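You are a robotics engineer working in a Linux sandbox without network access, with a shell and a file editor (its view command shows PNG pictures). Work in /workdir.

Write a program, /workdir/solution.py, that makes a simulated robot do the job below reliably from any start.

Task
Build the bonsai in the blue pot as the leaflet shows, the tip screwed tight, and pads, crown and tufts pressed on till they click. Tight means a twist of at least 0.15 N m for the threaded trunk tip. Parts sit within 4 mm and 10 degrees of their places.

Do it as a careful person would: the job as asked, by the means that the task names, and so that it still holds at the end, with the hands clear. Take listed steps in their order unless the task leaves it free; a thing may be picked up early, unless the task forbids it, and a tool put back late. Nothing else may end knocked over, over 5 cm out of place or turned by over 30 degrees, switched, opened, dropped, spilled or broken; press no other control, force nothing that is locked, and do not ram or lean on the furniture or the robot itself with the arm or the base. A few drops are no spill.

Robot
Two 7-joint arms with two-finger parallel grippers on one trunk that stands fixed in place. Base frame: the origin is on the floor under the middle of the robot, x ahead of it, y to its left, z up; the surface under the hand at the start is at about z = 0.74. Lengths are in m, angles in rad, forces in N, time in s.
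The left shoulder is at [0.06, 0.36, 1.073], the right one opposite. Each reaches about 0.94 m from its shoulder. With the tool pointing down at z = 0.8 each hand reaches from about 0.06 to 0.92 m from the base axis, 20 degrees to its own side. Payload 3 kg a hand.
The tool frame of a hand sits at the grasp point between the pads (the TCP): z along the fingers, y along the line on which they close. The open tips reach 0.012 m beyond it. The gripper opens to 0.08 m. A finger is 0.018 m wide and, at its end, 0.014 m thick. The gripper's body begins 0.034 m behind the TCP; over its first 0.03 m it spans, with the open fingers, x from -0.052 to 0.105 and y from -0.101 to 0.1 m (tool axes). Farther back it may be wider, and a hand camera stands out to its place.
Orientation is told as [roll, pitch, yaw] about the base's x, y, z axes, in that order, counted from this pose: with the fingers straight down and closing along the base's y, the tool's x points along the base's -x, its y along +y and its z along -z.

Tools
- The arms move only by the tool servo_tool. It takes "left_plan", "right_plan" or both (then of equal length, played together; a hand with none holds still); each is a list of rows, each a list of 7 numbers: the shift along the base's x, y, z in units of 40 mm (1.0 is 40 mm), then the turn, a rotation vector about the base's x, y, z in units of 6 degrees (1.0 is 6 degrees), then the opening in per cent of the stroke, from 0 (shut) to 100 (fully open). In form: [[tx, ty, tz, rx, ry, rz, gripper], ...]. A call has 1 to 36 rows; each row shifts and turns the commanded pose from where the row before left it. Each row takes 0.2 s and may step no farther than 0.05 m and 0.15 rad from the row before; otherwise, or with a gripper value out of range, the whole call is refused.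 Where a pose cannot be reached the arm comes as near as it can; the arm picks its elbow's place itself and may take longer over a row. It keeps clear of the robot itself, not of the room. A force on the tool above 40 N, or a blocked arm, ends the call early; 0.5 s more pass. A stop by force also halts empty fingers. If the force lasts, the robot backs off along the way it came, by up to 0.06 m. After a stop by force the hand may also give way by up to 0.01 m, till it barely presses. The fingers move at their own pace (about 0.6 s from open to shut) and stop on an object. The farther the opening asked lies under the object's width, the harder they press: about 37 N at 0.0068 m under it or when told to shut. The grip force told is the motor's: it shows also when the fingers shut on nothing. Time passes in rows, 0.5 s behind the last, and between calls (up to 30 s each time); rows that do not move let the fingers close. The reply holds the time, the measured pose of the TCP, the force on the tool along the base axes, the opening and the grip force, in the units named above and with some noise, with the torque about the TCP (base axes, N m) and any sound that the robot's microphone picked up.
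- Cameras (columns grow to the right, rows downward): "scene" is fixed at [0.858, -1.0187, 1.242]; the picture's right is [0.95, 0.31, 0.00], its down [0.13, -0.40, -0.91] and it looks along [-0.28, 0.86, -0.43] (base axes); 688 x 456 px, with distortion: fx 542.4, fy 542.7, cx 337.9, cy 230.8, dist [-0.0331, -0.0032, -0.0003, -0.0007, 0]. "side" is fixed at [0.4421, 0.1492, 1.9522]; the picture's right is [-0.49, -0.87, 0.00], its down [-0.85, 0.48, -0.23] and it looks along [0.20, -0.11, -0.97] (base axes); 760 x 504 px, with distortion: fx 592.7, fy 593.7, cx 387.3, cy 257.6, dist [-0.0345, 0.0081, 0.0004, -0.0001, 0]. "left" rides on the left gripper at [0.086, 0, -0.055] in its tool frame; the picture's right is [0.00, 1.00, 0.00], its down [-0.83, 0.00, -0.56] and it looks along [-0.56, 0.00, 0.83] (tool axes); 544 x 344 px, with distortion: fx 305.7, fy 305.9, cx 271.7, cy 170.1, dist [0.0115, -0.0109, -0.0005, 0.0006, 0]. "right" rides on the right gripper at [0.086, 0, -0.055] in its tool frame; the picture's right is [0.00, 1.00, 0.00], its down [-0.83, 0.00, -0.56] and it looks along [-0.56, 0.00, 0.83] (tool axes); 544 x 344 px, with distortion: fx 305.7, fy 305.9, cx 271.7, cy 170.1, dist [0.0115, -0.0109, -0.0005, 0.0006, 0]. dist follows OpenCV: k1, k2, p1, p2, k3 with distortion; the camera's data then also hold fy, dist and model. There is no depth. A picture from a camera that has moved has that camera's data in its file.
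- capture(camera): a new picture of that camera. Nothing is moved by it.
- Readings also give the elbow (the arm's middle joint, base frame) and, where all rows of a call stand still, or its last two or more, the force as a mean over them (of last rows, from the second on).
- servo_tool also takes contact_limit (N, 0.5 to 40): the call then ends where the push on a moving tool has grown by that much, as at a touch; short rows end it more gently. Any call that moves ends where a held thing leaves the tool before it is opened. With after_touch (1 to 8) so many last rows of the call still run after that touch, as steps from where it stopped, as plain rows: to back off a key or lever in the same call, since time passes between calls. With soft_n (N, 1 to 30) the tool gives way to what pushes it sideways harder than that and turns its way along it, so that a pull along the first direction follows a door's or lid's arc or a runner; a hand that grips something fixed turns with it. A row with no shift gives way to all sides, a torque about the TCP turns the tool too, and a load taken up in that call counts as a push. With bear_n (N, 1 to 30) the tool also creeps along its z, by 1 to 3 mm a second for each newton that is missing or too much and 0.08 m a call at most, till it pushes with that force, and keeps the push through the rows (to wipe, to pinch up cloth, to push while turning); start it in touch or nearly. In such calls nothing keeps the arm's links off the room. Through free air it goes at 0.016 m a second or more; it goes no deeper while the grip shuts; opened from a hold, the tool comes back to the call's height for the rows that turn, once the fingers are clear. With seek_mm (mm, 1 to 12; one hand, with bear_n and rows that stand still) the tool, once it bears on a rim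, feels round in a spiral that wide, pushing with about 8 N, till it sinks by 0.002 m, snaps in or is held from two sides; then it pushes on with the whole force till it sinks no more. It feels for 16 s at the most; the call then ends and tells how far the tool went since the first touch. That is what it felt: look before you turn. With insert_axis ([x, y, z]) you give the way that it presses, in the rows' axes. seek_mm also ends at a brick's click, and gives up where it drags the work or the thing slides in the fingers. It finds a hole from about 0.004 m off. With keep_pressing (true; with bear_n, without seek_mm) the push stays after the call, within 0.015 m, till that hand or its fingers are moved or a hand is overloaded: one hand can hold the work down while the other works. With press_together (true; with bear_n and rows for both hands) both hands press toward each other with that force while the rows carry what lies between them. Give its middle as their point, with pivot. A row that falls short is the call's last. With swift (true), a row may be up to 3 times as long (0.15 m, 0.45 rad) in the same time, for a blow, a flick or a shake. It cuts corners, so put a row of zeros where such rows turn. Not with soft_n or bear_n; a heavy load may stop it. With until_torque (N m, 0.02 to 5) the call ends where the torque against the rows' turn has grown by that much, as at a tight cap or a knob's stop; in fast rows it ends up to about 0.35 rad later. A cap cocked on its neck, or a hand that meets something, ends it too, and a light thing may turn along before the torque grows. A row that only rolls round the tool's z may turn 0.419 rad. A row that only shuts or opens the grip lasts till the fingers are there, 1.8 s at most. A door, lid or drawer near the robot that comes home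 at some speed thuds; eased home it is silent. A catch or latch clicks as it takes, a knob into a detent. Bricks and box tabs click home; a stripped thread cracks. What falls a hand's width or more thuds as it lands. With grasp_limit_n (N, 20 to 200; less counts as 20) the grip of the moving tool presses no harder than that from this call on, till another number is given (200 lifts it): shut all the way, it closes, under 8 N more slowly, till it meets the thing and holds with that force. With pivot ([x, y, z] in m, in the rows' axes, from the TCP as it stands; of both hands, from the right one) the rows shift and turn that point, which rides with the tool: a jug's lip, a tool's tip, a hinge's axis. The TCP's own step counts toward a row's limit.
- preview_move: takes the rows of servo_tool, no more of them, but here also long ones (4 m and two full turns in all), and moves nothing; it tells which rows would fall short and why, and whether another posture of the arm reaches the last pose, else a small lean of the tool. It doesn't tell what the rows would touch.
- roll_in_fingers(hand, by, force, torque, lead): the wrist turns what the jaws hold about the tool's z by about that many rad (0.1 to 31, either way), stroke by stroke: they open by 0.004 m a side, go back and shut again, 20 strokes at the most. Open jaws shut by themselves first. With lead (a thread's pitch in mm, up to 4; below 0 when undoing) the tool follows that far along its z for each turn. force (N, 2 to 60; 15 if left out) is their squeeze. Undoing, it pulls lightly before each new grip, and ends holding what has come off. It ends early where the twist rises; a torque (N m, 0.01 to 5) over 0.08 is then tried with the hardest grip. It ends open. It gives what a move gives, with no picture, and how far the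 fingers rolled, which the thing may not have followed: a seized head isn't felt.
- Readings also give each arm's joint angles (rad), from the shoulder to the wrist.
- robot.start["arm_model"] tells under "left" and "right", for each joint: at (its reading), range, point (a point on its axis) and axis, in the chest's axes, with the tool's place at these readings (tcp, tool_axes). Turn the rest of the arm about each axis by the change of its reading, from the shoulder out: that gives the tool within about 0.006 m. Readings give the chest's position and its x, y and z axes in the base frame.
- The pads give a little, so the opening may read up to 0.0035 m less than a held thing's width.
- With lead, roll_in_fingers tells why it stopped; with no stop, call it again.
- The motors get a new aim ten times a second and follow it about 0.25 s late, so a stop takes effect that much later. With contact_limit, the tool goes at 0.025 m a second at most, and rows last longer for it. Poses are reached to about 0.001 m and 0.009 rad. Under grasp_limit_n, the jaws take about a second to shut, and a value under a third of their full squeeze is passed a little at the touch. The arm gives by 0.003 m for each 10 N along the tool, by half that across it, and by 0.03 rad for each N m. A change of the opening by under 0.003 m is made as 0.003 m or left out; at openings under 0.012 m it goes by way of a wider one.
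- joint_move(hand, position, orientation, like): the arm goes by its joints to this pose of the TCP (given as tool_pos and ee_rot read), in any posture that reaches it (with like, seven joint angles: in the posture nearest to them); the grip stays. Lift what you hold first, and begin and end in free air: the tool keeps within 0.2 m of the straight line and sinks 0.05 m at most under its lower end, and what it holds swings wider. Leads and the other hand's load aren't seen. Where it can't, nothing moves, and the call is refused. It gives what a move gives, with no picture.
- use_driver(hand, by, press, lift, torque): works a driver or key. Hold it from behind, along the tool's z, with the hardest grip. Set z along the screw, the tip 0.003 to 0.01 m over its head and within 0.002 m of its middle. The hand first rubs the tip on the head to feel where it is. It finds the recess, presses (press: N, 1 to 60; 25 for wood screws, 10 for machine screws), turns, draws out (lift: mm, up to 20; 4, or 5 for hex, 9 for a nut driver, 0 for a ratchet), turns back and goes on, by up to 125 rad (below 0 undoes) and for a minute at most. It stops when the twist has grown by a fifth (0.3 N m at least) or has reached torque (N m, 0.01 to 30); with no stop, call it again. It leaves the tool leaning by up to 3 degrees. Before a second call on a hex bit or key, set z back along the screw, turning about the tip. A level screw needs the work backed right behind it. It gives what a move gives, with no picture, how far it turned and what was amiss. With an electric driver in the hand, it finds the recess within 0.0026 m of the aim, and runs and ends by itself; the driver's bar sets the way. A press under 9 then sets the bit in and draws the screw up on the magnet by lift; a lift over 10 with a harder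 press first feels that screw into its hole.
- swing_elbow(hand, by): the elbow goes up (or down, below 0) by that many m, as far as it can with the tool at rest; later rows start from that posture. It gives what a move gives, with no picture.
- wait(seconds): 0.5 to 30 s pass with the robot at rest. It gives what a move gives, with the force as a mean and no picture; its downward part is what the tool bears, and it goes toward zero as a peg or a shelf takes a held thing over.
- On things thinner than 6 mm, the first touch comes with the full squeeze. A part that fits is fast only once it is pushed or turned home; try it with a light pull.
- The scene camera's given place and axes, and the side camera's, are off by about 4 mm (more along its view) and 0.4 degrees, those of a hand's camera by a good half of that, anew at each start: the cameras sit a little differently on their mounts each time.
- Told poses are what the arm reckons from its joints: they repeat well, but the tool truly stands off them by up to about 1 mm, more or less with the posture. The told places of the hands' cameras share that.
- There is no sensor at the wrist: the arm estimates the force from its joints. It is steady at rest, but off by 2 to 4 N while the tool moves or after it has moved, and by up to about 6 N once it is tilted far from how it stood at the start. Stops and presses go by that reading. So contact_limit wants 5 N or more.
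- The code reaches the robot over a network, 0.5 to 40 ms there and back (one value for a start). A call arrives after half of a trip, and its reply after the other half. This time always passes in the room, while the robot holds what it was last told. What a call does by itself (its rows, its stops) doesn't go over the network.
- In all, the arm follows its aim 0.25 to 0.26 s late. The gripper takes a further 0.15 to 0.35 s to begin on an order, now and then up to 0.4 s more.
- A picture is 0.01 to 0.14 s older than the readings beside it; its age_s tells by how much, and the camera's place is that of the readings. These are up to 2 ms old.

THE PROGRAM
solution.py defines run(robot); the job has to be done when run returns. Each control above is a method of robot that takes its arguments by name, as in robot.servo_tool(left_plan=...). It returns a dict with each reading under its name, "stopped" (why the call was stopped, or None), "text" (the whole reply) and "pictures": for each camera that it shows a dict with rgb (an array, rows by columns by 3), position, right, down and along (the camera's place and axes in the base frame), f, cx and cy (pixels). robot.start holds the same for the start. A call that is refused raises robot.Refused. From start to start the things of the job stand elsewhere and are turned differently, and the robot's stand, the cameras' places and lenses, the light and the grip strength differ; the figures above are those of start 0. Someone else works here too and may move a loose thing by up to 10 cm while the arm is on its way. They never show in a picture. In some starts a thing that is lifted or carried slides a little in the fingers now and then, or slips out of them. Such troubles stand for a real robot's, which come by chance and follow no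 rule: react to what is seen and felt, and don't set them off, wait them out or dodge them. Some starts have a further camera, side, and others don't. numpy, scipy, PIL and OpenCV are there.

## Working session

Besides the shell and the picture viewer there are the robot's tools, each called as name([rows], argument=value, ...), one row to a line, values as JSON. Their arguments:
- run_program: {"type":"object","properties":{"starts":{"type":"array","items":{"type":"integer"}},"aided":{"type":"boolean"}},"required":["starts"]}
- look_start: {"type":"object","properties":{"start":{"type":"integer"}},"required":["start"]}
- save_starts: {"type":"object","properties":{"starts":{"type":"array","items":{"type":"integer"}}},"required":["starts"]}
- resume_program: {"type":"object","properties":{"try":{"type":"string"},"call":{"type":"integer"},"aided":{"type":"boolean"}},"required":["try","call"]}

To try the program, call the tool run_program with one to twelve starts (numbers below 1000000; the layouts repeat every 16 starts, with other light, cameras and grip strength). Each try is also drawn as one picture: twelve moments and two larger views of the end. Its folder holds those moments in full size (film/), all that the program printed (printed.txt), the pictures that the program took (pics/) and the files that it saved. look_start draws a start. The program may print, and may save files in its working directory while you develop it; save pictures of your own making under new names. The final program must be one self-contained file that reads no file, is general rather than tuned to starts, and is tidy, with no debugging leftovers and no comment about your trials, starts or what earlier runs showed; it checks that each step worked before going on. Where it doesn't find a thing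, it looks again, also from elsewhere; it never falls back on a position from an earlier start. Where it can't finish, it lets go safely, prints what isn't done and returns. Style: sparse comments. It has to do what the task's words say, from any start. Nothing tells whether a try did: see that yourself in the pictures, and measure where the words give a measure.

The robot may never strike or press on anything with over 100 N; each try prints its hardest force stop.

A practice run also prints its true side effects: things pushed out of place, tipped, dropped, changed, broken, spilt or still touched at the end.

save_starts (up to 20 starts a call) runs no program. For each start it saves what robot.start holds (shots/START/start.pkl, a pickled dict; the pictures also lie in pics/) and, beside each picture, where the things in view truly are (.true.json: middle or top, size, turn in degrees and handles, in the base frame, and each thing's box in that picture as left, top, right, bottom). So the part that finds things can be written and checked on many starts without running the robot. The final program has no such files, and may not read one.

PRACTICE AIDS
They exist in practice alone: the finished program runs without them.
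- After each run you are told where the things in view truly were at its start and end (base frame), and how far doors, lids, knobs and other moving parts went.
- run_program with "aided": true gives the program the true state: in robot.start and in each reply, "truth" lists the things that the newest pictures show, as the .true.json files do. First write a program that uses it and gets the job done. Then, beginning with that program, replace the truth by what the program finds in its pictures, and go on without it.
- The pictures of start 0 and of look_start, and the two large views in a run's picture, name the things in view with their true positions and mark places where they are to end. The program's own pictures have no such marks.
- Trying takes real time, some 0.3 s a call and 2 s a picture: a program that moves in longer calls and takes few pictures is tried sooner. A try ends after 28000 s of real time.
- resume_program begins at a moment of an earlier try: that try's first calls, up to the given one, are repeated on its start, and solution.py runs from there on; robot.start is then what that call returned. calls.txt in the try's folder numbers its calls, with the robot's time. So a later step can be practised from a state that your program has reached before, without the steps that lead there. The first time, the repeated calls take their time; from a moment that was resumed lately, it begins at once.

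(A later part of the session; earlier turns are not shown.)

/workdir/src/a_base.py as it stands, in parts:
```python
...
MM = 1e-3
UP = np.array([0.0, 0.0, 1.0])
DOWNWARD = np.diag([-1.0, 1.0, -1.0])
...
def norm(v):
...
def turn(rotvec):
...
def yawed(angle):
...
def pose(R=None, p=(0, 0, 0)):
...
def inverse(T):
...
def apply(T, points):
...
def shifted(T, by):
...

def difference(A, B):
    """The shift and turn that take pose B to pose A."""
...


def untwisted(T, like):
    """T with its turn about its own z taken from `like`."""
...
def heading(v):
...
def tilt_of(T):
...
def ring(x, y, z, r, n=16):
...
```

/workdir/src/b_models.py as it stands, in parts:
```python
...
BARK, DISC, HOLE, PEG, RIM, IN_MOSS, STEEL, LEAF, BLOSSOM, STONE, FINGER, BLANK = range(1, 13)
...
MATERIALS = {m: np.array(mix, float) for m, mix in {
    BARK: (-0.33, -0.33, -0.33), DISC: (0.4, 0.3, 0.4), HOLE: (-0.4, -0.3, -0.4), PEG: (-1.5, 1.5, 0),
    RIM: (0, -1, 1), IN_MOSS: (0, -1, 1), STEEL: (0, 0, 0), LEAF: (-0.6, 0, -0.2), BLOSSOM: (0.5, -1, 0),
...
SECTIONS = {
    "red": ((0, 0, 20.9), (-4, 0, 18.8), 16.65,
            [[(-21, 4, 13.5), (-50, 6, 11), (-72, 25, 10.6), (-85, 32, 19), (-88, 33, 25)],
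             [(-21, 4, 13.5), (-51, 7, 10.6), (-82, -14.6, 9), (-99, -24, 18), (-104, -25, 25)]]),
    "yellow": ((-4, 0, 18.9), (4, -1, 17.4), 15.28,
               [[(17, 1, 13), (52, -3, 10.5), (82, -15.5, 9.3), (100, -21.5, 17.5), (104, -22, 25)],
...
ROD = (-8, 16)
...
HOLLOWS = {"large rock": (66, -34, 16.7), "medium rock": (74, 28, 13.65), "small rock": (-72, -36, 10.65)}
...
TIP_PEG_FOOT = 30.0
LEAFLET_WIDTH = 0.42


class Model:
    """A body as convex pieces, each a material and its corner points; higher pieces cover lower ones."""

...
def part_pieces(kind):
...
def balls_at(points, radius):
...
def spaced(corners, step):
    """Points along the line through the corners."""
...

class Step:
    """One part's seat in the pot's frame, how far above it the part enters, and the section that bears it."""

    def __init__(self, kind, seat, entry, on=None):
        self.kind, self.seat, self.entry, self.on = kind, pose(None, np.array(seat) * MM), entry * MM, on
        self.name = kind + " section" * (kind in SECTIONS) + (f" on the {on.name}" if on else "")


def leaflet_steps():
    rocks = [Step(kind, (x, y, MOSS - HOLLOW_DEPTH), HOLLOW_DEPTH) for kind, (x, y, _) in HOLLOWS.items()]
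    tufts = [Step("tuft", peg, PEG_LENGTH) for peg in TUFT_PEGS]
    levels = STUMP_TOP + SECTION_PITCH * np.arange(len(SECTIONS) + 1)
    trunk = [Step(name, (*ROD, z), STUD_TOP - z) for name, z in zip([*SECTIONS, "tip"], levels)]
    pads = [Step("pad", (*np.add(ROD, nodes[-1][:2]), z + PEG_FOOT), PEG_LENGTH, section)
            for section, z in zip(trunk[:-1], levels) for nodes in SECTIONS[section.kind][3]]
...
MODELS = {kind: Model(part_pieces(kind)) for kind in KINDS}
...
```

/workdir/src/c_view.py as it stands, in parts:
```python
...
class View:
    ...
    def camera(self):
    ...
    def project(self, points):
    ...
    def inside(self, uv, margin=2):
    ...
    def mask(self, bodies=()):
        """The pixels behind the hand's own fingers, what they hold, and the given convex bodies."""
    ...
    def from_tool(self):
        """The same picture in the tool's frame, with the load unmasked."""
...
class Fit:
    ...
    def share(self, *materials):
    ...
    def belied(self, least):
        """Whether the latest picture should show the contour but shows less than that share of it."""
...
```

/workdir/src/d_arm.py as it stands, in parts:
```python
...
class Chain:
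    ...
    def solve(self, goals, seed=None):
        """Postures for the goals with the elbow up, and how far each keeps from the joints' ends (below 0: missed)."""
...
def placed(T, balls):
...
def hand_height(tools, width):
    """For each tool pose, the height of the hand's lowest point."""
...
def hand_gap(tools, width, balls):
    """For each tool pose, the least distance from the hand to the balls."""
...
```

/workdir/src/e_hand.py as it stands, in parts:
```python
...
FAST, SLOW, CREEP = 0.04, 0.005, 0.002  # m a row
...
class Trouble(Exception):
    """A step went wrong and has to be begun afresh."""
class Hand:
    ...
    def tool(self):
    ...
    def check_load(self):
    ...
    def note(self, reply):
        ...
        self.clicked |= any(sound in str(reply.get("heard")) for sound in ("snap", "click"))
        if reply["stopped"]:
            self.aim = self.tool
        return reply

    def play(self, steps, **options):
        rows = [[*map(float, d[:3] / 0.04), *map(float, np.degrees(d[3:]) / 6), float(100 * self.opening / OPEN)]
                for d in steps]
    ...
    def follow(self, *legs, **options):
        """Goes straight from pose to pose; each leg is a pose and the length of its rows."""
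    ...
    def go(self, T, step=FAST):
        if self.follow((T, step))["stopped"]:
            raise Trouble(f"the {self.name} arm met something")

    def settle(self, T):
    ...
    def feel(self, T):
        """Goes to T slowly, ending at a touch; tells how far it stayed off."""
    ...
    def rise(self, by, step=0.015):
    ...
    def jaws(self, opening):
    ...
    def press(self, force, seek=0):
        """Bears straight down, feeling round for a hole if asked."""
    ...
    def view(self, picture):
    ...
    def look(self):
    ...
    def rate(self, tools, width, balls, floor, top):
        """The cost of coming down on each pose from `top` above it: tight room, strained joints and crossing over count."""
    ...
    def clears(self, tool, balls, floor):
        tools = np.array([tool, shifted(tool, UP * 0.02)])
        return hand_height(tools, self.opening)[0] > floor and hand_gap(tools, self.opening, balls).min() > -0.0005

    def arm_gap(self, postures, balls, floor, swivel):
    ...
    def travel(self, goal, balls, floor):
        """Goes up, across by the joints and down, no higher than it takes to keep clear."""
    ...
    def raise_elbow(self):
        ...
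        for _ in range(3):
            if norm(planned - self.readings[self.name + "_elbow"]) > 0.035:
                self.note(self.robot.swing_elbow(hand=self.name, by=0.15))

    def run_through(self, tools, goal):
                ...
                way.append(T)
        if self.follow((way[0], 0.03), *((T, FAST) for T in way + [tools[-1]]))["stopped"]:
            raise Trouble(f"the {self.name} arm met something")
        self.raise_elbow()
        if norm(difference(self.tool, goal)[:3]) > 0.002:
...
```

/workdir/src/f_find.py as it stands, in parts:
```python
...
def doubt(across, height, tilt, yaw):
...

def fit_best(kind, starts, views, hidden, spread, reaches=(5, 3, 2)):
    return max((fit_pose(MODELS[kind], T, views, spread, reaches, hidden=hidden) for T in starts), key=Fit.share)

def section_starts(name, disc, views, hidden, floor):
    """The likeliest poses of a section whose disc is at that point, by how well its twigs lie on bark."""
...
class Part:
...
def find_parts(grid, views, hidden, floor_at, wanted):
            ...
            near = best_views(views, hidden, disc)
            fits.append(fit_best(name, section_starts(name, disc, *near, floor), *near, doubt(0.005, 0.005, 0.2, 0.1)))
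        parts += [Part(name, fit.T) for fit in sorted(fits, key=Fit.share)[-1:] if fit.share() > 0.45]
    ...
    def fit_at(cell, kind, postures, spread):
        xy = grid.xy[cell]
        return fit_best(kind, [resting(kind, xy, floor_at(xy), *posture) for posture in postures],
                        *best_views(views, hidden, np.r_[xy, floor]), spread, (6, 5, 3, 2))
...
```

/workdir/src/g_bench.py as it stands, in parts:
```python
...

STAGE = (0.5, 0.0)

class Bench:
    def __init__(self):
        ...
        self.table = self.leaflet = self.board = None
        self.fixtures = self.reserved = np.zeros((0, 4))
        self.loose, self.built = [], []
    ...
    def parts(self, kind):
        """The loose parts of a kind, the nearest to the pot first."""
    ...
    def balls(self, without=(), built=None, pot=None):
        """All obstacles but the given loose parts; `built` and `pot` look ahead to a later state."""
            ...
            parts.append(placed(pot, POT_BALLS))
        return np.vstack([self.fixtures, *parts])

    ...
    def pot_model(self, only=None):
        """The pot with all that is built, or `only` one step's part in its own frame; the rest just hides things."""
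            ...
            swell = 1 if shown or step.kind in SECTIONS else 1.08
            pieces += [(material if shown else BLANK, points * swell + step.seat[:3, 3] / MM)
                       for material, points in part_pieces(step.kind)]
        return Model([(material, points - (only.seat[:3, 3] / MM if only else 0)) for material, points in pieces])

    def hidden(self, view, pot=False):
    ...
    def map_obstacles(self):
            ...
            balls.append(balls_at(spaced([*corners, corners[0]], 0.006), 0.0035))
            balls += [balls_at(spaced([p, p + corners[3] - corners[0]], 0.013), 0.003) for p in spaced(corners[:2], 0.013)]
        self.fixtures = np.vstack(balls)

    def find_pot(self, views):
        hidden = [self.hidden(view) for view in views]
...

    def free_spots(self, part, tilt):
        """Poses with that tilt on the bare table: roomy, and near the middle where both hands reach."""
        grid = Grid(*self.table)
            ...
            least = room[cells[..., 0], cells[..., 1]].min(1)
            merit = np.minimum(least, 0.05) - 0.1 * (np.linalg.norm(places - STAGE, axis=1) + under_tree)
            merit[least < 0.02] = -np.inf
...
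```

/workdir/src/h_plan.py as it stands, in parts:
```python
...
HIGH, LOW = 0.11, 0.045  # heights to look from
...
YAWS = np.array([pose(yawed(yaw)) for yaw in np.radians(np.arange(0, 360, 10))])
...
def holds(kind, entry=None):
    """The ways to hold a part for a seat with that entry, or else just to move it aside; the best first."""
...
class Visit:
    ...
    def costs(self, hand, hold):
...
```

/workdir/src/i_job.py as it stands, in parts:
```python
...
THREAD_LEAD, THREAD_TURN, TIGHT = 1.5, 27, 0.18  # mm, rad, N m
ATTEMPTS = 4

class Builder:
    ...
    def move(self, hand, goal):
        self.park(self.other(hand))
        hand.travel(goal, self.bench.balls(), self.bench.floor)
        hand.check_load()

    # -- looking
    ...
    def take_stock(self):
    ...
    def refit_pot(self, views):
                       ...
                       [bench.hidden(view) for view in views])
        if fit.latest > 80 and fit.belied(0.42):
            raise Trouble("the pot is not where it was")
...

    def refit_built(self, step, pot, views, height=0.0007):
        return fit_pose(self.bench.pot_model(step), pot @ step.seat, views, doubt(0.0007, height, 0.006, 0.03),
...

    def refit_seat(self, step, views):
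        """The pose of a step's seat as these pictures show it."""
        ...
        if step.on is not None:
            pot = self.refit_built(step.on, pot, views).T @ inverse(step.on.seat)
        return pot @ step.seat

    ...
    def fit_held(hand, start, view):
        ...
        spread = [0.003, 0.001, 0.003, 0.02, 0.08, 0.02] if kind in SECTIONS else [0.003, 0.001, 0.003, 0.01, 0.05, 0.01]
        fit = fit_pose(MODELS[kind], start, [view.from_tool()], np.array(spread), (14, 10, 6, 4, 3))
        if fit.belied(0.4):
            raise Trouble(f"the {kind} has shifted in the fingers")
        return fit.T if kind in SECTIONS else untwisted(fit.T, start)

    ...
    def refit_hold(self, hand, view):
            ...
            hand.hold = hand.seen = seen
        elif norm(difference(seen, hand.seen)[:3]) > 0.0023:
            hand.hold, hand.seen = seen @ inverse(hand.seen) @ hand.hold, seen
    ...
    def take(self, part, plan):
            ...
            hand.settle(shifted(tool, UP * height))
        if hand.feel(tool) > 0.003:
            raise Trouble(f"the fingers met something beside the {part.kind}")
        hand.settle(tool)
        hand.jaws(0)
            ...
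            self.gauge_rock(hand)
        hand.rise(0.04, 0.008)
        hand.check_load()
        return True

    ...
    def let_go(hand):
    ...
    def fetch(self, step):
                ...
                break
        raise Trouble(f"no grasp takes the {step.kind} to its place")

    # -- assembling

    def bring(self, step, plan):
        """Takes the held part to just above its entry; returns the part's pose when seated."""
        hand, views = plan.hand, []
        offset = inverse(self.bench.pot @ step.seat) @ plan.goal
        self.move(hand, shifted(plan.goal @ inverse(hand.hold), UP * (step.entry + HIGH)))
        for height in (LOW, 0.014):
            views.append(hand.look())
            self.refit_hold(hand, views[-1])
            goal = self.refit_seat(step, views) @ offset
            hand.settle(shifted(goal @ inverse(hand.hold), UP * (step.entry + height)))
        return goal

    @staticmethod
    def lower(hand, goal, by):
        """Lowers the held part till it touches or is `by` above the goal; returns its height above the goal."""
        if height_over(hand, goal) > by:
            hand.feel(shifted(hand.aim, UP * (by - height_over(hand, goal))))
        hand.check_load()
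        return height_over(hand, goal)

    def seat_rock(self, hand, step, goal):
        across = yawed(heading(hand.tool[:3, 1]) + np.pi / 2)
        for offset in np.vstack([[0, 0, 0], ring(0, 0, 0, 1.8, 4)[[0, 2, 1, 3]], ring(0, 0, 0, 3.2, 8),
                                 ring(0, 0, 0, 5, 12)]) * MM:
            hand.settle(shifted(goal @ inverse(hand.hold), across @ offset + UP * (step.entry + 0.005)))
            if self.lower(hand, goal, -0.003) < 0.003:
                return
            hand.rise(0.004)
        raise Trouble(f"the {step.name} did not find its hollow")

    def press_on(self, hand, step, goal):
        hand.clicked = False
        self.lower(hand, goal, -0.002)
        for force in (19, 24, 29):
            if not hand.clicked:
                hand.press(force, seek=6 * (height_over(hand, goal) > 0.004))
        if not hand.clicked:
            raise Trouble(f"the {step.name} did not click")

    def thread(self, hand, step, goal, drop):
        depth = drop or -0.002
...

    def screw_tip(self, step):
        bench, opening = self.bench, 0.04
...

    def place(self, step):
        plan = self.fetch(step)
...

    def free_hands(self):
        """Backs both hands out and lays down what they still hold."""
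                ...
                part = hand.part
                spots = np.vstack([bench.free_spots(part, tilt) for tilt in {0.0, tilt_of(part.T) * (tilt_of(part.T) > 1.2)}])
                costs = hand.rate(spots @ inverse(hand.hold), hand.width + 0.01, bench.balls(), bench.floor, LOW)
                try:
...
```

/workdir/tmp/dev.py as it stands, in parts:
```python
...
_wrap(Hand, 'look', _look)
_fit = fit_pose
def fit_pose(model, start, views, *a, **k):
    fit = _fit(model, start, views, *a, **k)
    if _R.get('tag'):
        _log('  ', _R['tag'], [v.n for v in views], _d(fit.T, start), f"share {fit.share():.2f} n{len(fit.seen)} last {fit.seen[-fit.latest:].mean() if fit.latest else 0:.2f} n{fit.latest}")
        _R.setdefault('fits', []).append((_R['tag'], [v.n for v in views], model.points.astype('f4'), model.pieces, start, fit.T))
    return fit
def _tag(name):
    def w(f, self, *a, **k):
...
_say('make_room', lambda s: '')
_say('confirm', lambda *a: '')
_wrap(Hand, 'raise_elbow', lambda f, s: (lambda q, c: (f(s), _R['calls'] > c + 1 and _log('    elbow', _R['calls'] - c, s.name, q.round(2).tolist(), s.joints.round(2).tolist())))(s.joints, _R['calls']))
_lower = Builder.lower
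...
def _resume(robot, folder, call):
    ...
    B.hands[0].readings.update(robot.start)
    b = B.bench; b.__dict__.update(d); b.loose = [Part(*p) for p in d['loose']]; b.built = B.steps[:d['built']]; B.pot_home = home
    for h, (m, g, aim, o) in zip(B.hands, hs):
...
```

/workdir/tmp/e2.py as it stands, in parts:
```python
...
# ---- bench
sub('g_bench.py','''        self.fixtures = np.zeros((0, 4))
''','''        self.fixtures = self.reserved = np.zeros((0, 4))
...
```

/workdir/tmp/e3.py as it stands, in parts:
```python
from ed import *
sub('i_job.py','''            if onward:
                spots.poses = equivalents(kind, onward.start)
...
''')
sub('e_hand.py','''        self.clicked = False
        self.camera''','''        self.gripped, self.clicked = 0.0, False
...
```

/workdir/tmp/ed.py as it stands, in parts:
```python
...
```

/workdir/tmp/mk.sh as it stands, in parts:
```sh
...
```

```bash
cd /workdir/tmp && cat > q55.py <<'E'
from sim import *
B=load('034_start84'); b=B.bench
D=pickle.load(open('/workdir/runs/034_start84/dev.pkl','rb'))
print(list(D['states']))
d,home,hs=pickle.loads(D['states'][237]) if 237 in D['states'] else None
b.__dict__.update(d); b.loose=[Part(*p) for p in d['loose']]; b.built=[]
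h=B.hands[0]; name,meta,mount,gain,tool,width,load_=D['views'][71]
part=b.parts('large rock')[0]; b.loose.remove(part)
tool[2,3]=b.floor+.26
q=h.chain.solve(tool[None])[0][0]; print(q)
h.readings.update({'left_tool_pos':tool[:3,3],'left_ee_rot':Rotation.from_matrix(tool[:3,:3]@DOWNWARD).as_euler('xyz'),'left_joint angles':q,'left_gripper_width':.032})
h.part=part; h.hold=load_[1]; h.opening=0
spots=np.vstack([b.free_spots(part,0.0)]); costs=h.rate(spots@inverse(h.hold),.042,b.balls(),b.floor,LOW); print(costs)
goal=shifted(spots[costs.argmin()]@inverse(h.hold),UP*LOW); print(goal, h.chain.solve(goal[None]))
h.run_through=lambda t,g: print('ok',t[:,:3,3].max(0))
h.travel(goal,b.balls(),b.floor)
E
python3 q55.py 2>&1 | tail -20; grep -n "c237\|c238\|c239\|c24" ../runs/034_start84/log.txt | cut -c1-150 | head -5
```

```text
[52, 121, 187, 237, 397, 429, 459]
[0.45 0.53 0.01 1.48 0.1  1.24 0.71]
[inf inf inf inf inf inf inf inf inf inf inf inf inf inf inf inf inf inf inf inf inf inf inf inf inf inf inf inf inf inf inf inf inf inf inf inf inf inf inf inf inf inf inf inf inf inf inf
 inf]
[[-0.99 -0.   -0.15  0.73]
 [ 0.    1.   -0.   -0.23]
 [ 0.15 -0.   -0.99  0.82]
 [ 0.    0.    0.    1.  ]] (array([[0.7 , 1.66, 0.06, 0.52, 0.04, 1.81, 0.7 ]]), array([-0.44]))
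Traceback (most recent call last):
  File "/workdir/tmp/q55.py", line 16, in <module>
    h.travel(goal,b.balls(),b.floor)
    ~~~~~~~~^^^^^^^^^^^^^^^^^^^^^^^^
  File "e_hand", line 180, in travel
Trouble: no clear way for the left arm
42:[437|122|c237] pot [716.1  91.3 741.6] z[-0.01, -0.0, 1.0] h-110.0 mounts [array([-1.9,  1.3,  1.7,  0.9,  5. , -4.1, -2.8]), array([-0.2,  0.3,  2
43:[437|122|c237] loose 20 [('crown', 630, -220, 0), ('pad', 668, -338, 0), ('pad', 793, -423, 0), ('pad', 913, -230, 0), ('pad', 555, -53, 0), ('pad'
44:[437|125|c237] == 0 large rock
45:[437|133|c237] plan large rock left cost 0.58 lean -8 w 36 at [0.  0.  7.5] drop 0 from [599.8 148.4 768.3] z[0.14, -0.03, -0.99] h-10.6 to [662.3 
46:[461|133|c241]     elbow 3 right [-0.24, -0.85, -0.16, 2.77, -0.12, 1.22, -0.3] [-0.24, -0.85, -0.16, 2.77, -0.12, 1.22, -0.3]
```

```bash
cd /workdir && cp -r src src_bak4 && grep -h "rolled" runs/034_start8[025678]/log.txt | cut -c1-260 | sed 's/.*stopped://' | head -20; cd tmp && cat > e1.py <<'E'
from ed import *
sub('b_models.py','BARK: (-0.33, -0.33, -0.33), DISC','BARK: (0.8, -1.5, -0.2), DISC')
cut('b_models.py','class Step:','def leaflet_steps','''class Step:
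    """One part's place in the pot's frame, how far above it the part enters, and the section that bears it."""

    def __init__(self, kind, place, entry, on=None):
        self.kind, self.place, self.entry, self.on = kind, pose(None, np.array(place) * MM), entry * MM, on
        self.name = kind + " section" * (kind in SECTIONS) + (f" on the {on.name}" if on else "")
        self.askew = 0.0  # a section's turn within its play on the rod

    @property
    def seat(self):
        return swung(self.place, np.r_[ROD, 0] * MM, (self.on or self).askew)


''')
sub('a_base.py','def difference(A, B):','''def swung(T, centre, angle):
    """T turned about the upright through a point."""
    return pose(yawed(angle), centre - yawed(angle) @ centre) @ T


def difference(A, B):''')
sub('b_models.py','LEAFLET_WIDTH = 0.42\n','''LEAFLET_WIDTH = 0.42
# the pegs and rests on the wooden board, from its middle
BOARD_PEGS = [(-98, -99), (-98, -4), (-98, 96), (57, -85), (57, 96)]
BOARD_RESTS = [(-61, -105), (-49, -10), (-49, 90)]
''')
sub('b_models.py','class Step:','''def board_balls():
    pegs = [[x, y, z, 3.5] for x, y in BOARD_PEGS for z in (2, 7)]
    rests = [[x + dx, y + dy, 2, 3.5] for x, y in BOARD_RESTS for dx in (-2, 2) for dy in (-9, -3, 3, 9)]
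    return np.array(pegs + rests) * MM


class Step:''')
sub('g_bench.py','''for p in spaced(corners[:2], 0.013)]
''','''for p in spaced(corners[:2], 0.013)]
            yaw = (heading(corners[1] - corners[0]) + np.pi / 4) % (np.pi / 2) - np.pi / 4
            balls.append(placed(pose(yawed(yaw), corners.mean(0) + UP * 0.003), board_balls()))
''')
sub('g_bench.py','self.fixtures = self.reserved = np.zeros((0, 4))','self.fixtures = self.reserved = self.snags = np.zeros((0, 4))')
sub('g_bench.py','np.vstack([self.fixtures, *parts])','np.vstack([self.fixtures, self.snags, *parts])')
sub('g_bench.py','''points * swell + step.seat[:3, 3] / MM)
                       for material, points in part_pieces(step.kind)]
        return Model([(material, points - (only.seat[:3, 3] / MM if only else 0)) for material, points in pieces])
''','''apply(step.seat, points * swell * MM) / MM)
                       for material, points in part_pieces(step.kind)]
        frame = inverse(only.seat) if only else np.eye(4)
        return Model([(material, apply(frame, points * MM) / MM) for material, points in pieces])
''')
sub('g_bench.py','''    def free_spots(self, part, tilt):
        """Poses with that tilt on the bare table: roomy, and near the middle where both hands reach."""''','''    def free_spots(self, part, tilt, near=STAGE):
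        """Roomy poses with that tilt on the bare table."""''')
sub('g_bench.py','places - STAGE, axis','places - near, axis')
sub('g_bench.py','STAGE = (0.5, 0.0)','STAGE = (0.5, 0.0)  # where both hands reach')

# hand
sub('e_hand.py','''        if reply["stopped"]:
            self.aim = self.tool
        return reply
''','''        if reply["stopped"]:
            self.aim = self.tool
        if self.part is not None and "left the tool" in str(reply["stopped"]):
            self.gripped = np.inf
        return reply
''')
sub('e_hand.py','''        if self.follow((T, step))["stopped"]:
            raise Trouble(f"the {self.name} arm met something")
''','''        self.go_through((T, step))

    def go_through(self, *legs):
        stopped = self.follow(*legs)["stopped"]
        self.check_load()
        if stopped:
            raise Trouble(f"the {self.name} arm met something")
''')
sub('e_hand.py','''        if self.follow((way[0], 0.03), *((T, FAST) for T in way + [tools[-1]]))["stopped"]:
            raise Trouble(f"the {self.name} arm met something")
''','''        self.go_through((way[0], 0.03), *((T, FAST) for T in way + [tools[-1]]))
''')
sub('e_hand.py','''            if norm(planned - self.readings[self.name + "_elbow"]) > 0.035:
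''','''            off = planned - self.readings[self.name + "_elbow"]
            if norm(off) > 0.035 and off[2] > 0.003:
''')
sub('e_hand.py','''        return hand_height(tools, self.opening)[0] > floor and hand_gap(tools, self.opening, balls).min() > -0.0005
''','''        width = self.opening or self.width
        return hand_height(tools, width)[0] > floor and hand_gap(tools, width, balls).min() > -0.0005

    def fingertips(self):
        """Balls just beyond the ends of the fingers."""
        return balls_at(apply(self.tool, [[0, s * (self.width / 2 + 0.007), 0.012] for s in (-1, 1)]) - UP * 0.003, 0.004)
''')
E
python3 e1.py; grep -n "elbow" ../runs/034_start8[0-8]/log.txt | grep -v "2\.7[0-9]" | cut -c1-200 | head -12
```

```text
 None | heard None F [-0.1, -2.4, -0.5] w 0.0386 z 0.9464 [('ngers rolled', 18.675)]
 the twist at the wrist rose to the torque asked for | heard None F [0.3, -1.6, 0.2] w 0.0386 z 0.9461 [('ngers rolled', 6.859)]
 None | heard None F [-0.2, 0.8, -0.3] w 0.0388 z 0.9463 [('ngers rolled', 18.675)]
 the twist at the wrist rose to the torque asked for | heard None F [-0.5, 1.4, 0.0] w 0.0394 z 0.9453 [('ngers rolled', 9.791)]
 None | heard None F [1.4, 1.3, -0.9] w 0.0386 z 0.947 [('ngers rolled', 20.769)]
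 the twist at the wrist rose to the torque asked for | heard None F [1.6, 0.8, -2.2] w 0.0384 z 0.9461 [('ngers rolled', 6.004)]
 None | heard None F [1.2, 0.9, -0.4] w 0.0389 z 0.9468 [('ngers rolled', 18.326)]
 the twist at the wrist rose to the torque asked for | heard None F [0.6, 1.2, -1.2] w 0.0394 z 0.9457 [('ngers rolled', 7.156)]
 None | heard None F [0.7, -1.4, -2.1] w 0.0386 z 0.9468 [('ngers rolled', 18.5)]
 the twist at the wrist rose to the torque asked for | heard None F [-0.4, -0.9, -0.9] w 0.0386 z 0.9454 [('ngers rolled', 7.051)]
 None | heard None F [0.3, 1.1, 0.9] w 0.0385 z 0.9458 [('ngers rolled', 18.675)]
 the twist at the wrist rose to the torque asked for | heard None F [-0.2, 1.1, 0.2] w 0.0385 z 0.9443 [('ngers rolled', 7.697)]
../runs/034_start80/log.txt:2:[48|6|c34]     elbow 3 right [0.2, 0.41, 0.3, 1.92, -0.98, 0.44, -1.87] [0.2, 0.41, 0.3, 1.92, -0.98, 0.44, -1.87]
../runs/034_start80/log.txt:4:[78|6|c50]     elbow 3 left [0.41, 0.5, 0.2, 1.76, -0.91, 0.54, -1.86] [0.41, 0.5, 0.2, 1.76, -0.9, 0.54, -1.86]
../runs/034_start80/log.txt:27:[241|44|c121]     elbow 3 left [1.05, 0.56, -0.29, 1.58, 0.92, 0.83, 1.65] [1.05, 0.56, -0.29, 1.57, 0.92, 0.83, 1.66]
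../runs/034_start80/log.txt:34:[283|47|c143]     elbow 2 left [0.51, -0.47, -0.58, 2.4, -0.24, 1.54, 0.09] [-0.01, -0.39, -0.12, 2.4, -0.09, 1.51, -0.08]
../runs/034_start80/log.txt:43:[373|69|c190]     elbow 3 left [-0.53, -0.41, 0.35, 2.4, 0.06, 1.5, -0.25] [-0.53, -0.41, 0.35, 2.4, 0.05, 1.5, -0.25]
../runs/034_start80/log.txt:44:[386|70|c201]     elbow 3 left [-0.11, 0.48, 0.69, 1.47, -0.16, 1.53, 0.58] [0.06, 0.43, 0.46, 1.47, -0.06, 1.52, 0.52]
../runs/034_start80/log.txt:49:[431|89|c220]     elbow 2 right [0.18, 0.62, 0.55, 1.84, -0.61, 0.74, -2.03] [0.5, 0.55, 0.19, 1.86, -0.3, 0.65, -2.21]
../runs/034_start80/log.txt:97:[580|120|c314]     elbow 3 right [0.18, 0.5, 0.31, 1.8, -0.19, 0.88, -0.3] [0.18, 0.5, 0.31, 1.8, -0.18, 0.88, -0.3]
../runs/034_start80/log.txt:113:[614|126|c337]     elbow 3 right [0.14, 0.6, 0.48, 1.61, -0.31, 1.02, -1.21] [0.26, 0.57, 0.34, 1.61, -0.21, 1.0, -1.26]
../runs/034_start80/log.txt:130:[680|128|c389]     elbow 3 right [0.04, 0.44, 0.49, 1.47, -0.08, 1.52, 0.53] [0.04, 0.43, 0.49, 1.47, -0.08, 1.52, 0.53]
../runs/034_start80/log.txt:215:[984|169|c554]     elbow 3 right [0.63, 0.58, 0.24, 1.85, -0.47, 0.62, 0.16] [0.63, 0.57, 0.24, 1.85, -0.47, 0.62, 0.16]
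../runs/034_start80/log.txt:256:[1259|187|c648]     elbow 2 right [0.29, 0.83, 0.56, 1.08, -0.56, 1.35, -1.44] [0.58, 0.76, 0.07, 1.1, -0.19, 1.27, -1.59]
```

```bash
cd /workdir/tmp && cat > e2.py <<'E'
from ed import *
f='i_job.py'
sub(f,'ATTEMPTS = 4','ATTEMPTS = 8')
sub(f,'fit.latest > 80 and fit.belied(0.42)','fit.latest > 80 and fit.belied(0.33)')
cut(f,'    def refit_built(','    def refit_seat(','''    def refit_built(self, step, pot, views, across=0.0007, height=0.0007):
        """Fits a built part; of a section it notes how it is turned on the rod."""
        model, hidden = self.bench.pot_model(step), [self.bench.hidden(view) for view in views]
        starts = [pot @ step.place @ pose(yawed(yaw)) for yaw in (0, -0.05, 0.05)] if step.kind in SECTIONS else [pot @ step.seat]
        fit = fit_best(model, starts, views, hidden, doubt(across, height, 0.006, 0.03), (8, 5, 3, 2))
        if step.kind in SECTIONS and fit.share(BARK) > 0.45:
            step.askew = np.clip(difference(fit.T, pot @ step.place)[5], -0.08, 0.08)
        return fit

''')
sub('f_find.py','''def fit_best(kind, starts, views, hidden, spread, reaches=(5, 3, 2)):
    return max((fit_pose(MODELS[kind], T,''','''def fit_best(model, starts, views, hidden, spread, reaches=(5, 3, 2)):
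    return max((fit_pose(model, T,''')
sub('f_find.py','''            fits.append(fit_best(name, section_starts(name, disc, *near, floor), *near, doubt(0.005, 0.005, 0.2, 0.1)))''',
'''            starts = section_starts(name, disc, *near, floor)
            fits.append(fit_best(MODELS[name], starts, *near, doubt(0.005, 0.005, 0.2, 0.1)))''')
sub('f_find.py','return fit_best(kind, [resting','return fit_best(MODELS[kind], [resting')
sub(f,'''            pot = self.refit_built(step.on, pot, views).T @ inverse(step.on.seat)
''','''            fit = self.refit_built(step.on, pot, views)
            pot = fit.T @ inverse(step.on.seat) if fit.share() > 0.4 else pot
''')
cut(f,'        fit = fit_pose(MODELS[kind], start, [view.from_tool()]','        return fit.T if kind in SECTIONS','''        search = [view.from_tool()], None, np.array(spread), (14, 10, 6, 4, 3)
        fit = fit_best(MODELS[kind], [start], *search)
        if fit.belied(0.7):
            slides = [shifted(pose(turn([0, sag, 0])) @ start, -hand.tool[2, :3] * drop * MM)
                      for drop in (-5, 0, 5, 10, 15) for sag in ((0, -0.17, 0.17) if kind in SECTIONS else (0,))]
            slid = fit_best(MODELS[kind], slides, *search)
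            fit = slid if slid.share() > fit.share() + 0.1 else fit
        if fit.belied(0.4):
            raise Trouble(f"the {kind} has shifted in the fingers")
''')
sub(f,"elif norm(difference(seen, hand.seen)[:3]) > 0.0023:","elif norm(difference(seen, hand.seen)[:3]) > (0.0045 if hand.part.kind in HOLLOWS else 0.0023):")
sub(f,'''        if hand.feel(tool) > 0.003:
            raise''','''        if hand.feel(tool) > 0.003:
            bench.snags = np.vstack([bench.snags, hand.fingertips()])
            raise''')
sub(f,'''        hand.rise(0.04, 0.008)
        hand.check_load()
''','''        bench.snags = bench.snags[:0]
        hand.rise(0.04, 0.008)
''')
sub(f,'''        hand.travel(goal, self.bench.balls(), self.bench.floor)
        hand.check_load()
''','''        hand.travel(goal, self.bench.balls(), self.bench.floor)
''')
sub(f,'''                break
        raise Trouble(f"no grasp takes''','''                break
        self.bench.snags = self.bench.snags[:0]
        raise Trouble(f"no grasp takes''')
cut(f,'    def bring(','    def screw_tip(','''    def bring(self, step, plan):
        """Takes the held part to just above its entry; returns the part's pose when seated."""
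        hand, bench, views = plan.hand, self.bench, []
        self.move(hand, shifted(plan.goal @ inverse(hand.hold), UP * (step.entry + HIGH)))
        for height in (LOW, 0.014):
            views.append(hand.look())
            self.refit_hold(hand, views[-1])
            seat = self.refit_seat(step, views)
            goal = seat if step.kind in SECTIONS else untwisted(seat, plan.goal)
            if not hand.clears(shifted(goal @ inverse(hand.hold), UP * (plan.hold.drop + 0.002)), bench.balls(), bench.floor):
                raise Trouble(f"this hold of the {step.kind} leaves the hand no room")
            hand.settle(shifted(goal @ inverse(hand.hold), UP * (step.entry + height)))
        return goal

    @staticmethod
    def lower(hand, goal, by):
        """Lowers the held part till it touches or is `by` above the goal; returns its height above the goal."""
        if height_over(hand, goal) > by:
            hand.feel(shifted(hand.aim, UP * (by - height_over(hand, goal))))
        hand.check_load()
        return height_over(hand, goal)

    def seat_rock(self, hand, step, goal):
        """Feels for the hollow, always next to the deepest spot so far."""
        def sink(offset):
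            hand.rise(0.003)
            hand.settle(shifted(goal @ inverse(hand.hold), offset * MM + UP * (step.entry + 0.006)))
            return self.lower(hand, goal, -0.003)

        untried = [np.zeros(3), *ring(0, 0, 0, 2, 6), *ring(0, 0, 0, 3.8, 12), *ring(0, 0, 0, 5.6, 18)]
        deepest, offsets, heights = untried[0], [], []
        while len(heights) < 7 or len(heights) < 22 and np.ptp(heights) < 0.0055:
            offsets.append(untried.pop(np.linalg.norm(untried - deepest, axis=1).argmin()))
            heights.append(sink(offsets[-1]))
            if heights[-1] < 0.003:
                return True
            deepest = offsets[np.argmin(heights + 0.0002 * np.linalg.norm(offsets, axis=1))]
        return np.ptp(heights) > 0.004 and sink(deepest) < max(heights) - 0.004

    def press_on(self, hand, step, goal):
        hand.clicked = False
        self.lower(hand, goal, -0.002)
        for force in (19, 24, 29):
            if not hand.clicked and height_over(hand, goal) > -0.008:
                hand.press(force, seek=6 * (height_over(hand, goal) > 0.004))
                hand.check_load()
        return hand.clicked or hand.feel(shifted(hand.tool, UP * 0.012)) > 0.005

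    def thread(self, hand, step, goal, drop):
        for _ in range(3):
            if self.lower(hand, goal, drop or -0.002) < drop + 0.003:
                return True
            hand.press(9, seek=3)
        return False

    def stand_tip(self, hand, step, goal):
        if self.lower(hand, goal, 0.003) > step.entry - 0.0025:
            hand.press(8, seek=3)
        return -0.002 < height_over(hand, goal) < step.entry - 0.0025

''')
cut(f,'    def place(self, step):','    def free_hands(','''    def insert(self, plan, step, goal):
        """Puts the held part home; tells whether it went."""
        if step.kind in SECTIONS:
            return self.thread(plan.hand, step, goal, plan.hold.drop)
        way = self.seat_rock if step.kind in HOLLOWS else self.stand_tip if step.kind == "tip" else self.press_on
        return way(plan.hand, step, goal)

    def place(self, step):
        step.askew = 0.0
        plan = self.fetch(step)
        hand = plan.hand
        for _ in range(3):
            goal = self.bring(step, plan)
            home = self.insert(plan, step, goal)
            if home:
                self.let_go(hand)
                self.bench.built.append(step)
            left_at = hand.tool
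            hand.rise(max(step.entry - height_over(hand, goal), 0) + LOW, 0.01)
            if home:
                return hand, left_at
        raise Trouble(f"the {step.name} did not go home")

    def straighten(self, hand, step, grip):
        """Swings a section back to the middle of its play by the pad just put on it."""
        section, rod, opening = step.on, apply(self.bench.pot, np.r_[ROD, 0] * MM), hand.opening
        for _ in range(3):
            views = [hand.look()]
            self.refit_built(section, self.refit_pot(views), views)
            if abs(section.askew) * norm(grip[:2, 3] - rod[:2]) < 0.002:
                return
            hand.settle(shifted(grip, UP * 0.02))
            if hand.feel(grip) < 0.003:
                hand.jaws(0)
                hand.feel(swung(grip, rod, -section.askew))
                grip, section.askew = hand.tool, 0.0
                hand.jaws(opening)
            hand.rise(step.entry + LOW, 0.01)

    def confirm(self, hand, step):
        """Checks that a part sits in its place, in doubt also from elsewhere."""
        views = [hand.look()]
        for across in (0.0007, 0.002):
            pot = self.refit_pot(views)
            fit = self.refit_built(step, pot, views, across, 0.004)
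            if fit.share() > 0.55 and norm(difference(fit.T, pot @ step.seat)[:3]) < 0.0035:
                return
            if len(views) == 1:
                views = self.look_round(hand, (pot @ step.seat)[:3, 3], 0.2, 3) + views
        if step.kind != "tip":
            self.bench.built.remove(step)
        raise Trouble(f"the {step.name} does not sit in its place")

    def do(self, step):
        if step not in self.bench.built:
            hand, left_at = self.place(step)
            if step.kind == "pad":
                self.straighten(hand, step, left_at)
            elif step.kind in HOLLOWS or step.kind in SECTIONS:
                self.confirm(hand, step)
        if step.kind == "tip":
            self.confirm(self.screw_tip(step), step)

''')
cut(f,'                spots = np.vstack([bench.free_spots(part, tilt) for','                costs = hand.rate(spots @','''                spots = np.vstack([bench.free_spots(part, tilt, near) for near in (STAGE, (0.55, 0.4 * hand.side))
                                   for tilt in {0.0, tilt_of(part.T) * (tilt_of(part.T) > 1.2)}])
''')
E
python3 e2.py && cat > q56.py <<'E'
# offline confirm on recorded single views
from sim import *
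from ov import views as getviews
import re
for run in sys.argv[1:]:
    get,fits=getviews(run); B=load(run); b=B.bench
    log=open(f'/workdir/runs/{run}/log.txt').read().split('\n'); out=[]; conf=False
    for l in log:
        m=re.search(r'== (\d+) ',l)
        if m: k=int(m.group(1))
        if '>> confirm' in l: conf=True
        m=re.search(r'built \[(\d+)\]',l)
        if m and conf:
            conf=False; n=int(m.group(1)); step=B.steps[k]; b.built=B.steps[:k+1]
            if step.kind in ('pad','tuft','crown'): continue
            b.pot=[f for f in fits if f[0]=='pot' and f[1]==[n]][-1][4]; vs=[get(n)]
            pot=B.refit_pot(vs); fit=B.refit_built(step,pot,vs,0.0007,0.004); d=difference(fit.T,pot@step.seat)[:3]*1e3
            out.append(f'{step.kind[:3]} {fit.share():.2f} {norm(d[:2]):.1f},{d[2]:.1f}')
    print(run[-2:],' | '.join(out))
E
python3 q56.py 034_start80 034_start82 034_start85 034_start86 034_start87 034_start88 034_start95
```

```text
80 lar 0.78 0.3,-0.7 | med 0.87 0.2,0.1 | sma 0.98 0.1,1.3 | red 0.74 0.2,0.7 | yel 0.92 0.1,0.2 | blu 0.96 0.3,0.7 | whi 0.99 0.4,0.7 | ora 0.95 0.2,0.6 | tip 1.00 0.2,0.1
82 lar 0.83 0.6,-2.0 | med 0.90 0.3,0.0 | sma 0.98 0.6,0.3 | red 0.69 0.3,3.7 | yel 0.89 0.2,3.3 | blu 0.95 0.3,1.9 | whi 0.99 0.4,0.9 | ora 0.97 0.6,0.9 | tip 0.99 0.4,-0.3
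85 lar 0.87 0.3,0.6 | med 0.93 0.5,1.1 | sma 0.98 0.3,2.6 | red 0.85 0.1,1.7 | yel 0.92 0.3,1.5 | blu 0.92 0.6,1.8 | whi 0.99 0.4,1.2 | ora 0.98 0.3,0.6 | tip 1.00 0.4,0.2
86 lar 0.93 0.2,0.5 | med 1.00 0.2,1.2 | sma 0.97 0.3,0.7 | red 0.91 0.2,0.8 | yel 0.97 0.2,3.0 | blu 0.94 0.1,0.8 | whi 0.96 0.4,1.3 | ora 0.97 0.3,0.6 | tip 0.83 0.1,-0.3
87 lar 0.89 1.2,0.0 | med 0.99 0.4,0.4 | sma 0.86 0.1,0.2 | red 0.72 0.3,1.9 | yel 0.96 0.2,3.6 | blu 0.97 0.1,1.6 | whi 0.92 0.2,1.6 | ora 0.97 0.3,0.6 | tip 0.98 0.2,0.2
88 lar 0.83 0.4,0.1 | med 0.92 0.4,-0.3 | sma 0.84 0.7,-0.5 | red 0.79 0.1,0.7 | yel 0.97 0.1,1.2 | blu 0.97 0.3,0.9 | whi 1.00 0.2,0.7 | ora 0.98 0.5,1.0 | tip 1.00 0.3,0.4
95 lar 0.87 0.8,0.4 | med 0.86 0.6,0.2 | sma 0.92 0.1,0.2
```

```bash
cd /workdir/tmp && python3 - <<'E'
from ed import *
sub('i_job.py','''        views = [hand.look()]
        for across in (0.0007, 0.002):''','''        views, limit = [hand.look()], 0.006 if step.kind in SECTIONS else 0.0035
        for across in (0.0007, 0.002):''')
sub('i_job.py','pot @ step.seat)[:3]) < 0.0035:','pot @ step.seat)[:3]) < limit:')
s=open('dev.py').read()
s=s.replace("b.built = B.steps[:d['built']]; B.pot_home = home","b.built = B.steps[:d['built']]; B.pot_home = home; b.map_obstacles()")
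s=s.replace("_say('confirm', lambda *a: '')","_say('confirm', lambda *a: '')\n_say('straighten', lambda *a: '')")
s=s.replace("_fit = fit_pose\n","_fit = fit_pose\n_fb = fit_best\ndef fit_best(model, starts, views, hidden, spread, reaches=(5, 3, 2)):\n    tag, _R['tag'] = _R.get('tag'), None\n    try: fit = _fb(model, starts, views, hidden, spread, reaches)\n    finally: _R['tag'] = tag\n    _rec(model, starts[0], views, fit); return fit\n")
s=s.replace("    fit = _fit(model, start, views, *a, **k)\n    if _R.get('tag'):","    return _rec(model, start, views, _fit(model, start, views, *a, **k))\ndef _rec(model, start, views, fit):\n    if _R.get('tag'):")
open('dev.py','w').write(s)
E
grep -n "^\[.*==\|loose" ../runs/034_start88/log.txt | head -5 | cut -c1-600
cat > x1.py <<'E'


def run(robot):
    B = _resume(robot, '034_start88', 52); b = B.bench
    try:
        for kind, angle, height in (('pad', 170, .05), ('tuft', 170, .05), ('large rock', 80, .05), ('small rock', 80, .05), ('medium rock', 0, .15), ('crown', 170, .05), ('pad', 0, .15), ('tuft', 0, .15), ('pad', 60, .15), ('white', 100, .1), ('yellow', 0, .2)):
            try:
                part = b.parts(kind)[-1]
                options = [h for h in holds(kind) if angle < 150 or np.degrees(np.arctan2(-h.T[0, 2], -h.T[2, 2])) > 40]
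                plan = plan_carry(B.hands, options, B.at_part(part, b.balls([part])))
                if not plan or not B.take(part, plan): _log('skip', kind); continue
                hand = plan.hand
                spot = b.free_spots(part, 0.0, (0.6, 0.35 * hand.side))[0]
                best = None
                for yaw, sign in product(range(0, 360, 30), (1, -1)):
                    for a in (angle, angle - 20, angle - 40)[:3 if angle > 150 else 1]:
                        T = pose(yawed(np.radians(yaw)) @ turn([0, sign * np.radians(a), 0]) @ turn([0, 0, 0]), [*spot[:2, 3], b.floor + height + 0.05 * (angle > 150)])
                        for spin in YAWS:
                            tool = T @ spin @ inverse(hand.hold)
                            if hand_height(tool[None], 0.08)[0] > b.floor + 0.02 and abs(tool[2, 1]) < 0.2 and tool[2, 2] < 0.2:
                                c = hand.rate(tool[None], 0.08, b.balls(), b.floor, 0)[0] + (angle - a) / 40
                                if np.isfinite(c) and (best is None or c < best[0]): best = c, tool, a
                if best is None: _log('no pose', kind); B.set_down(hand, spot); continue
                B.move(hand, best[1]); hand.jaws(0.08); hand.part = None
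                _log('dropped', kind, best[2], spot[:2, 3] * 1e3)
                hand.rise(0.1)
                b.snags = b.snags[:0]; b.fixtures = np.vstack([b.fixtures, [*spot[:2, 3], b.floor, 0.03]]); b.reserved = np.vstack([b.reserved, balls_at(ring(*spot[:2, 3], 0, 0.04), 0.01)])
                _log('views', [v.n for v in B.look_round(hand, np.r_[spot[:2, 3], b.floor], 0.22, 2)])
            except Trouble as e:
                print(kind, e); B.free_hands()
        B.take_stock()
    finally: _dump()
E
./mk.sh tmp/dev.py tmp/x1.py
```

```text
4:[85|10|c52] loose 22 [('crown', 580, -430, 0), ('pad', 753, -175, 0), ('pad', 488, -453, 0), ('pad', 448, -118, 0), ('pad', 678, -345, 0), ('pad', 405, -360, 0), ('pad', 673, -213, 0), ('pad', 470, -280, 0), ('pad', 488, -205, 0), ('tuft', 380, -110, 0), ('tuft', 443, 97, 0), ('tuft', 318, 640, 0), ('tuft', 318, 612, 0), ('red', 348, 363, 2), ('yellow', 431, 491, 6), ('blue', 520, 182, 4), ('white', 542, 422, 0), ('orange', 713, -41, 1), ('tip', 680, 170, 114), ('small rock', 775, -318, 0), ('medium rock', 349, 109, 0), ('large rock', 404, -23, 0)]
16:[198|41|c110] loose 20 [('crown', 580, -430, 0), ('pad', 678, -345, 0), ('pad', 405, -360, 0), ('pad', 488, -453, 0), ('pad', 470, -280, 0), ('pad', 448, -118, 0), ('pad', 488, -205, 0), ('pad', 673, -210, 0), ('pad', 753, -175, 0), ('tuft', 380, -110, 0), ('tuft', 443, 97, 0), ('red', 348, 363, 2), ('yellow', 430, 490, 7), ('blue', 519, 182, 4), ('white', 541, 422, 0), ('orange', 368, 35, 1), ('tip', 680, 170, 113), ('small rock', 775, -318, 0), ('medium rock', 349, 109, 0), ('large rock', 409, -25, 0)]
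17:[198|44|c110] == 0 large rock
31:[246|55|c134] == 1 medium rock
47:[295|68|c166] == 2 small rock
2184 solution.py
```

```bash
cd /workdir && sed -i "s/'034_start88', 52/'034_start88', 110/" tmp/x1.py && tmp/mk.sh tmp/dev.py tmp/x1.py
```

```text
2184 solution.py
```

resume_program(try="034_start88", call=110)

```text
start 88: the program ran to its end; ended at 565 s after 183 calls; force stops 0; side effects: none; picture: runs/035_start88/film.png
truly, at the start (base frame, m): glazed pot middle [0.591, -0.021, 0.839], turned -82.0 degrees; large rock middle [0.406, -0.022, 0.76], turned -90.0 degrees; medium rock middle [0.35, 0.11, 0.755], turned -67.0 degrees; small rock middle [0.775, -0.316, 0.753], turned 42.0 degrees; thickest trunk section middle [0.383, 0.336, 0.761], turned 146.0 degrees; thick trunk section middle [0.403, 0.527, 0.755], turned 119.0 degrees; medium trunk section middle [0.491, 0.195, 0.767], turned 62.0 degrees; thin trunk section middle [0.549, 0.401, 0.768], turned 116.0 degrees; thinnest trunk section middle [0.712, -0.021, 0.759], turned 96.0 degrees; blossom tuft middle [0.443, 0.098, 0.75], turned -75.0 degrees; blossom tuft middle [0.381, -0.11, 0.75], turned 72.0 degrees; foliage pad middle [0.47, -0.278, 0.75], turned -78.0 degrees; foliage pad middle [0.489, -0.453, 0.75], turned 149.0 degrees; foliage pad middle [0.407, -0.359, 0.75], turned 90.0 degrees; foliage pad middle [0.489, -0.204, 0.75], turned -93.0 degrees; foliage pad middle [0.448, -0.117, 0.75], turned -150.0 degrees
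truly, at the end (base frame, m): glazed pot middle [0.591, -0.021, 0.839], turned -82.0 degrees; large rock middle [0.594, 0.506, 0.76], turned 27.0 degrees; medium rock middle [0.713, -0.317, 0.753], turned -141.0 degrees; small rock middle [0.593, -0.334, 0.753], turned 87.0 degrees; thickest trunk section middle [0.383, 0.336, 0.761], turned 146.0 degrees; thick trunk section middle [0.689, 0.562, 0.755], turned 47.0 degrees; medium trunk section middle [0.491, 0.195, 0.767], turned 62.0 degrees; thin trunk section middle [0.559, 0.33, 0.768], turned 114.0 degrees; thinnest trunk section middle [0.388, 0.034, 0.759], turned 0.0 degrees; blossom tuft middle [0.443, 0.098, 0.75], turned -75.0 degrees; blossom tuft middle [0.521, 0.52, 0.75], turned 73.0 degrees; foliage pad middle [0.47, -0.278, 0.75], turned -78.0 degrees; foliage pad middle [0.686, -0.455, 0.75], turned 179.0 degrees; foliage pad middle [0.376, -0.381, 0.75], turned 100.0 degrees; foliage pad middle [0.489, -0.204, 0.75], turned -93.0 degrees; foliage pad middle [0.448, -0.117, 0.75], turned -150.0 degrees
white the white is not where it was
```

```bash
cd /workdir && grep -v "part \[\|held \[\|elbow\|plan \|took" runs/035_start88/log.txt | cut -c1-330 | head -50
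```

```text
[198|1|c110] skip pad
[198|1|c110] skip tuft
[216|1|c121] no pose large rock
[249|3|c139] no pose small rock
[294|18|c160]     right stopped: None | heard thud F [1.3, 0.7, 0.4] w 0.0801 z 0.9079 []
[296|18|c160] dropped medium rock 0 [ 595. -260.]
[310|18|c165] views [10, 11]
[310|18|c165] skip crown
[341|33|c179]     right stopped: None | heard thud F [-0.6, 0.3, 0.2] w 0.0801 z 0.904 []
[343|33|c179] dropped pad 0 [ 685. -455.]
[351|33|c181]     travel right [1.  0.2 0.8]mm [-0.4  0.1  0.3]deg ik [-0.72, 0.52, 0.38, 2.06, -2.06, -0.07, -1.5] real [0.23, 0.57, -0.65, 2.2, -1.23, -0.49, -2.05]
[358|34|c184] views [14, 15]
[398|49|c199]     left stopped: None | heard thud F [1.1, -1.4, 0.7] w 0.0799 z 0.9049 []
[400|49|c199] dropped tuft 0 [520. 520.]
[410|49|c204] views [18, 19]
[440|53|c222]     right stopped: None | heard thud F [2.3, -0.1, -3.6] w 0.0801 z 0.8955 []
[441|53|c222] dropped pad 60 [ 490. -380.]
[456|53|c227] views [22, 23]
!!! white the white is not where it was
[508|70|c250]     left stopped: None | heard thud F [0.1, -2.2, -0.3] w 0.0801 z 0.9575 []
[510|70|c250] dropped yellow 0 [595. 580.]
[525|70|c259] views [28, 29]
[565|79|c293] pot [591.1 -21.4 739.6] z[-0.0, 0.0, 1.0] h-82.0 mounts [array([-2.5, -0.3,  2.9, -3.2,  4.5,  3. , -0.2]), array([-0.6,  0.8,  8.4, -0.1,  1.8,  0.4,  1.3])]
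[565|79|c293] loose 20 [('crown', 580, -430, 0), ('pad', 375, -380, 0), ('pad', 685, -455, 0), ('pad', 675, -345, 0), ('pad', 753, -175, 0), ('pad', 488, -205, 0), ('pad', 673, -213, 0), ('pad', 448, -118, 0), ('pad', 470, -280, 0), ('tuft', 520, 520, 0), ('tuft', 443, 97, 0), ('red', 348, 363, 2), ('yellow', 662, 525, 7), ('blu
```

```bash
cd /workdir/tmp && grep "loose" ../runs/035_start88/log.txt | cut -c330-700; python3 - <<'E'
from ov import *
get,fits=views('035_start88')
D=pickle.load(open('/workdir/runs/035_start88/dev.pkl','rb')); ims=[];lab=[]
for p,nm in (((.713,-.317,.753),'med'),((.376,-.381,.75),'pad'),((.593,-.334,.753),'small'),((.594,.506,.76),'large')):
    vs=[get(n) for n in D['views'] if n>=(10 if nm!='pad' else 22)]
    vs=[v for v in vs if v.inside(v.project(np.array(p)),25) and not v.mask()[tuple(np.int32(v.project(np.array(p)))[::-1])]]
    vs.sort(key=lambda v:norm(v.camera[:3,3]-p))
    for v in vs[:6]:
        u=v.project(np.array(p)); s=int(0.07*305/norm(v.camera[:3,3]-p))
        ims.append(cv2.resize(cv2.getRectSubPix(np.uint8(v.rgb[...,::-1]),(s,s),tuple(u)),(180,180),interpolation=cv2.INTER_CUBIC)); lab.append(f'{nm} {v.n}')
    while len(ims)%6: ims.append(ims[-1]*0); lab.append('')
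mont(ims,6,labels=lab)
E
```

```text
ue', 519, 182, 4), ('white', 552, 351, 0), ('orange', 368, 36, 1), ('tip', 680, 169, 113), ('medium rock', 710, -318, 0), ('small rock', 593, -336, 0), ('large rock', 594, 506, 0)]
```

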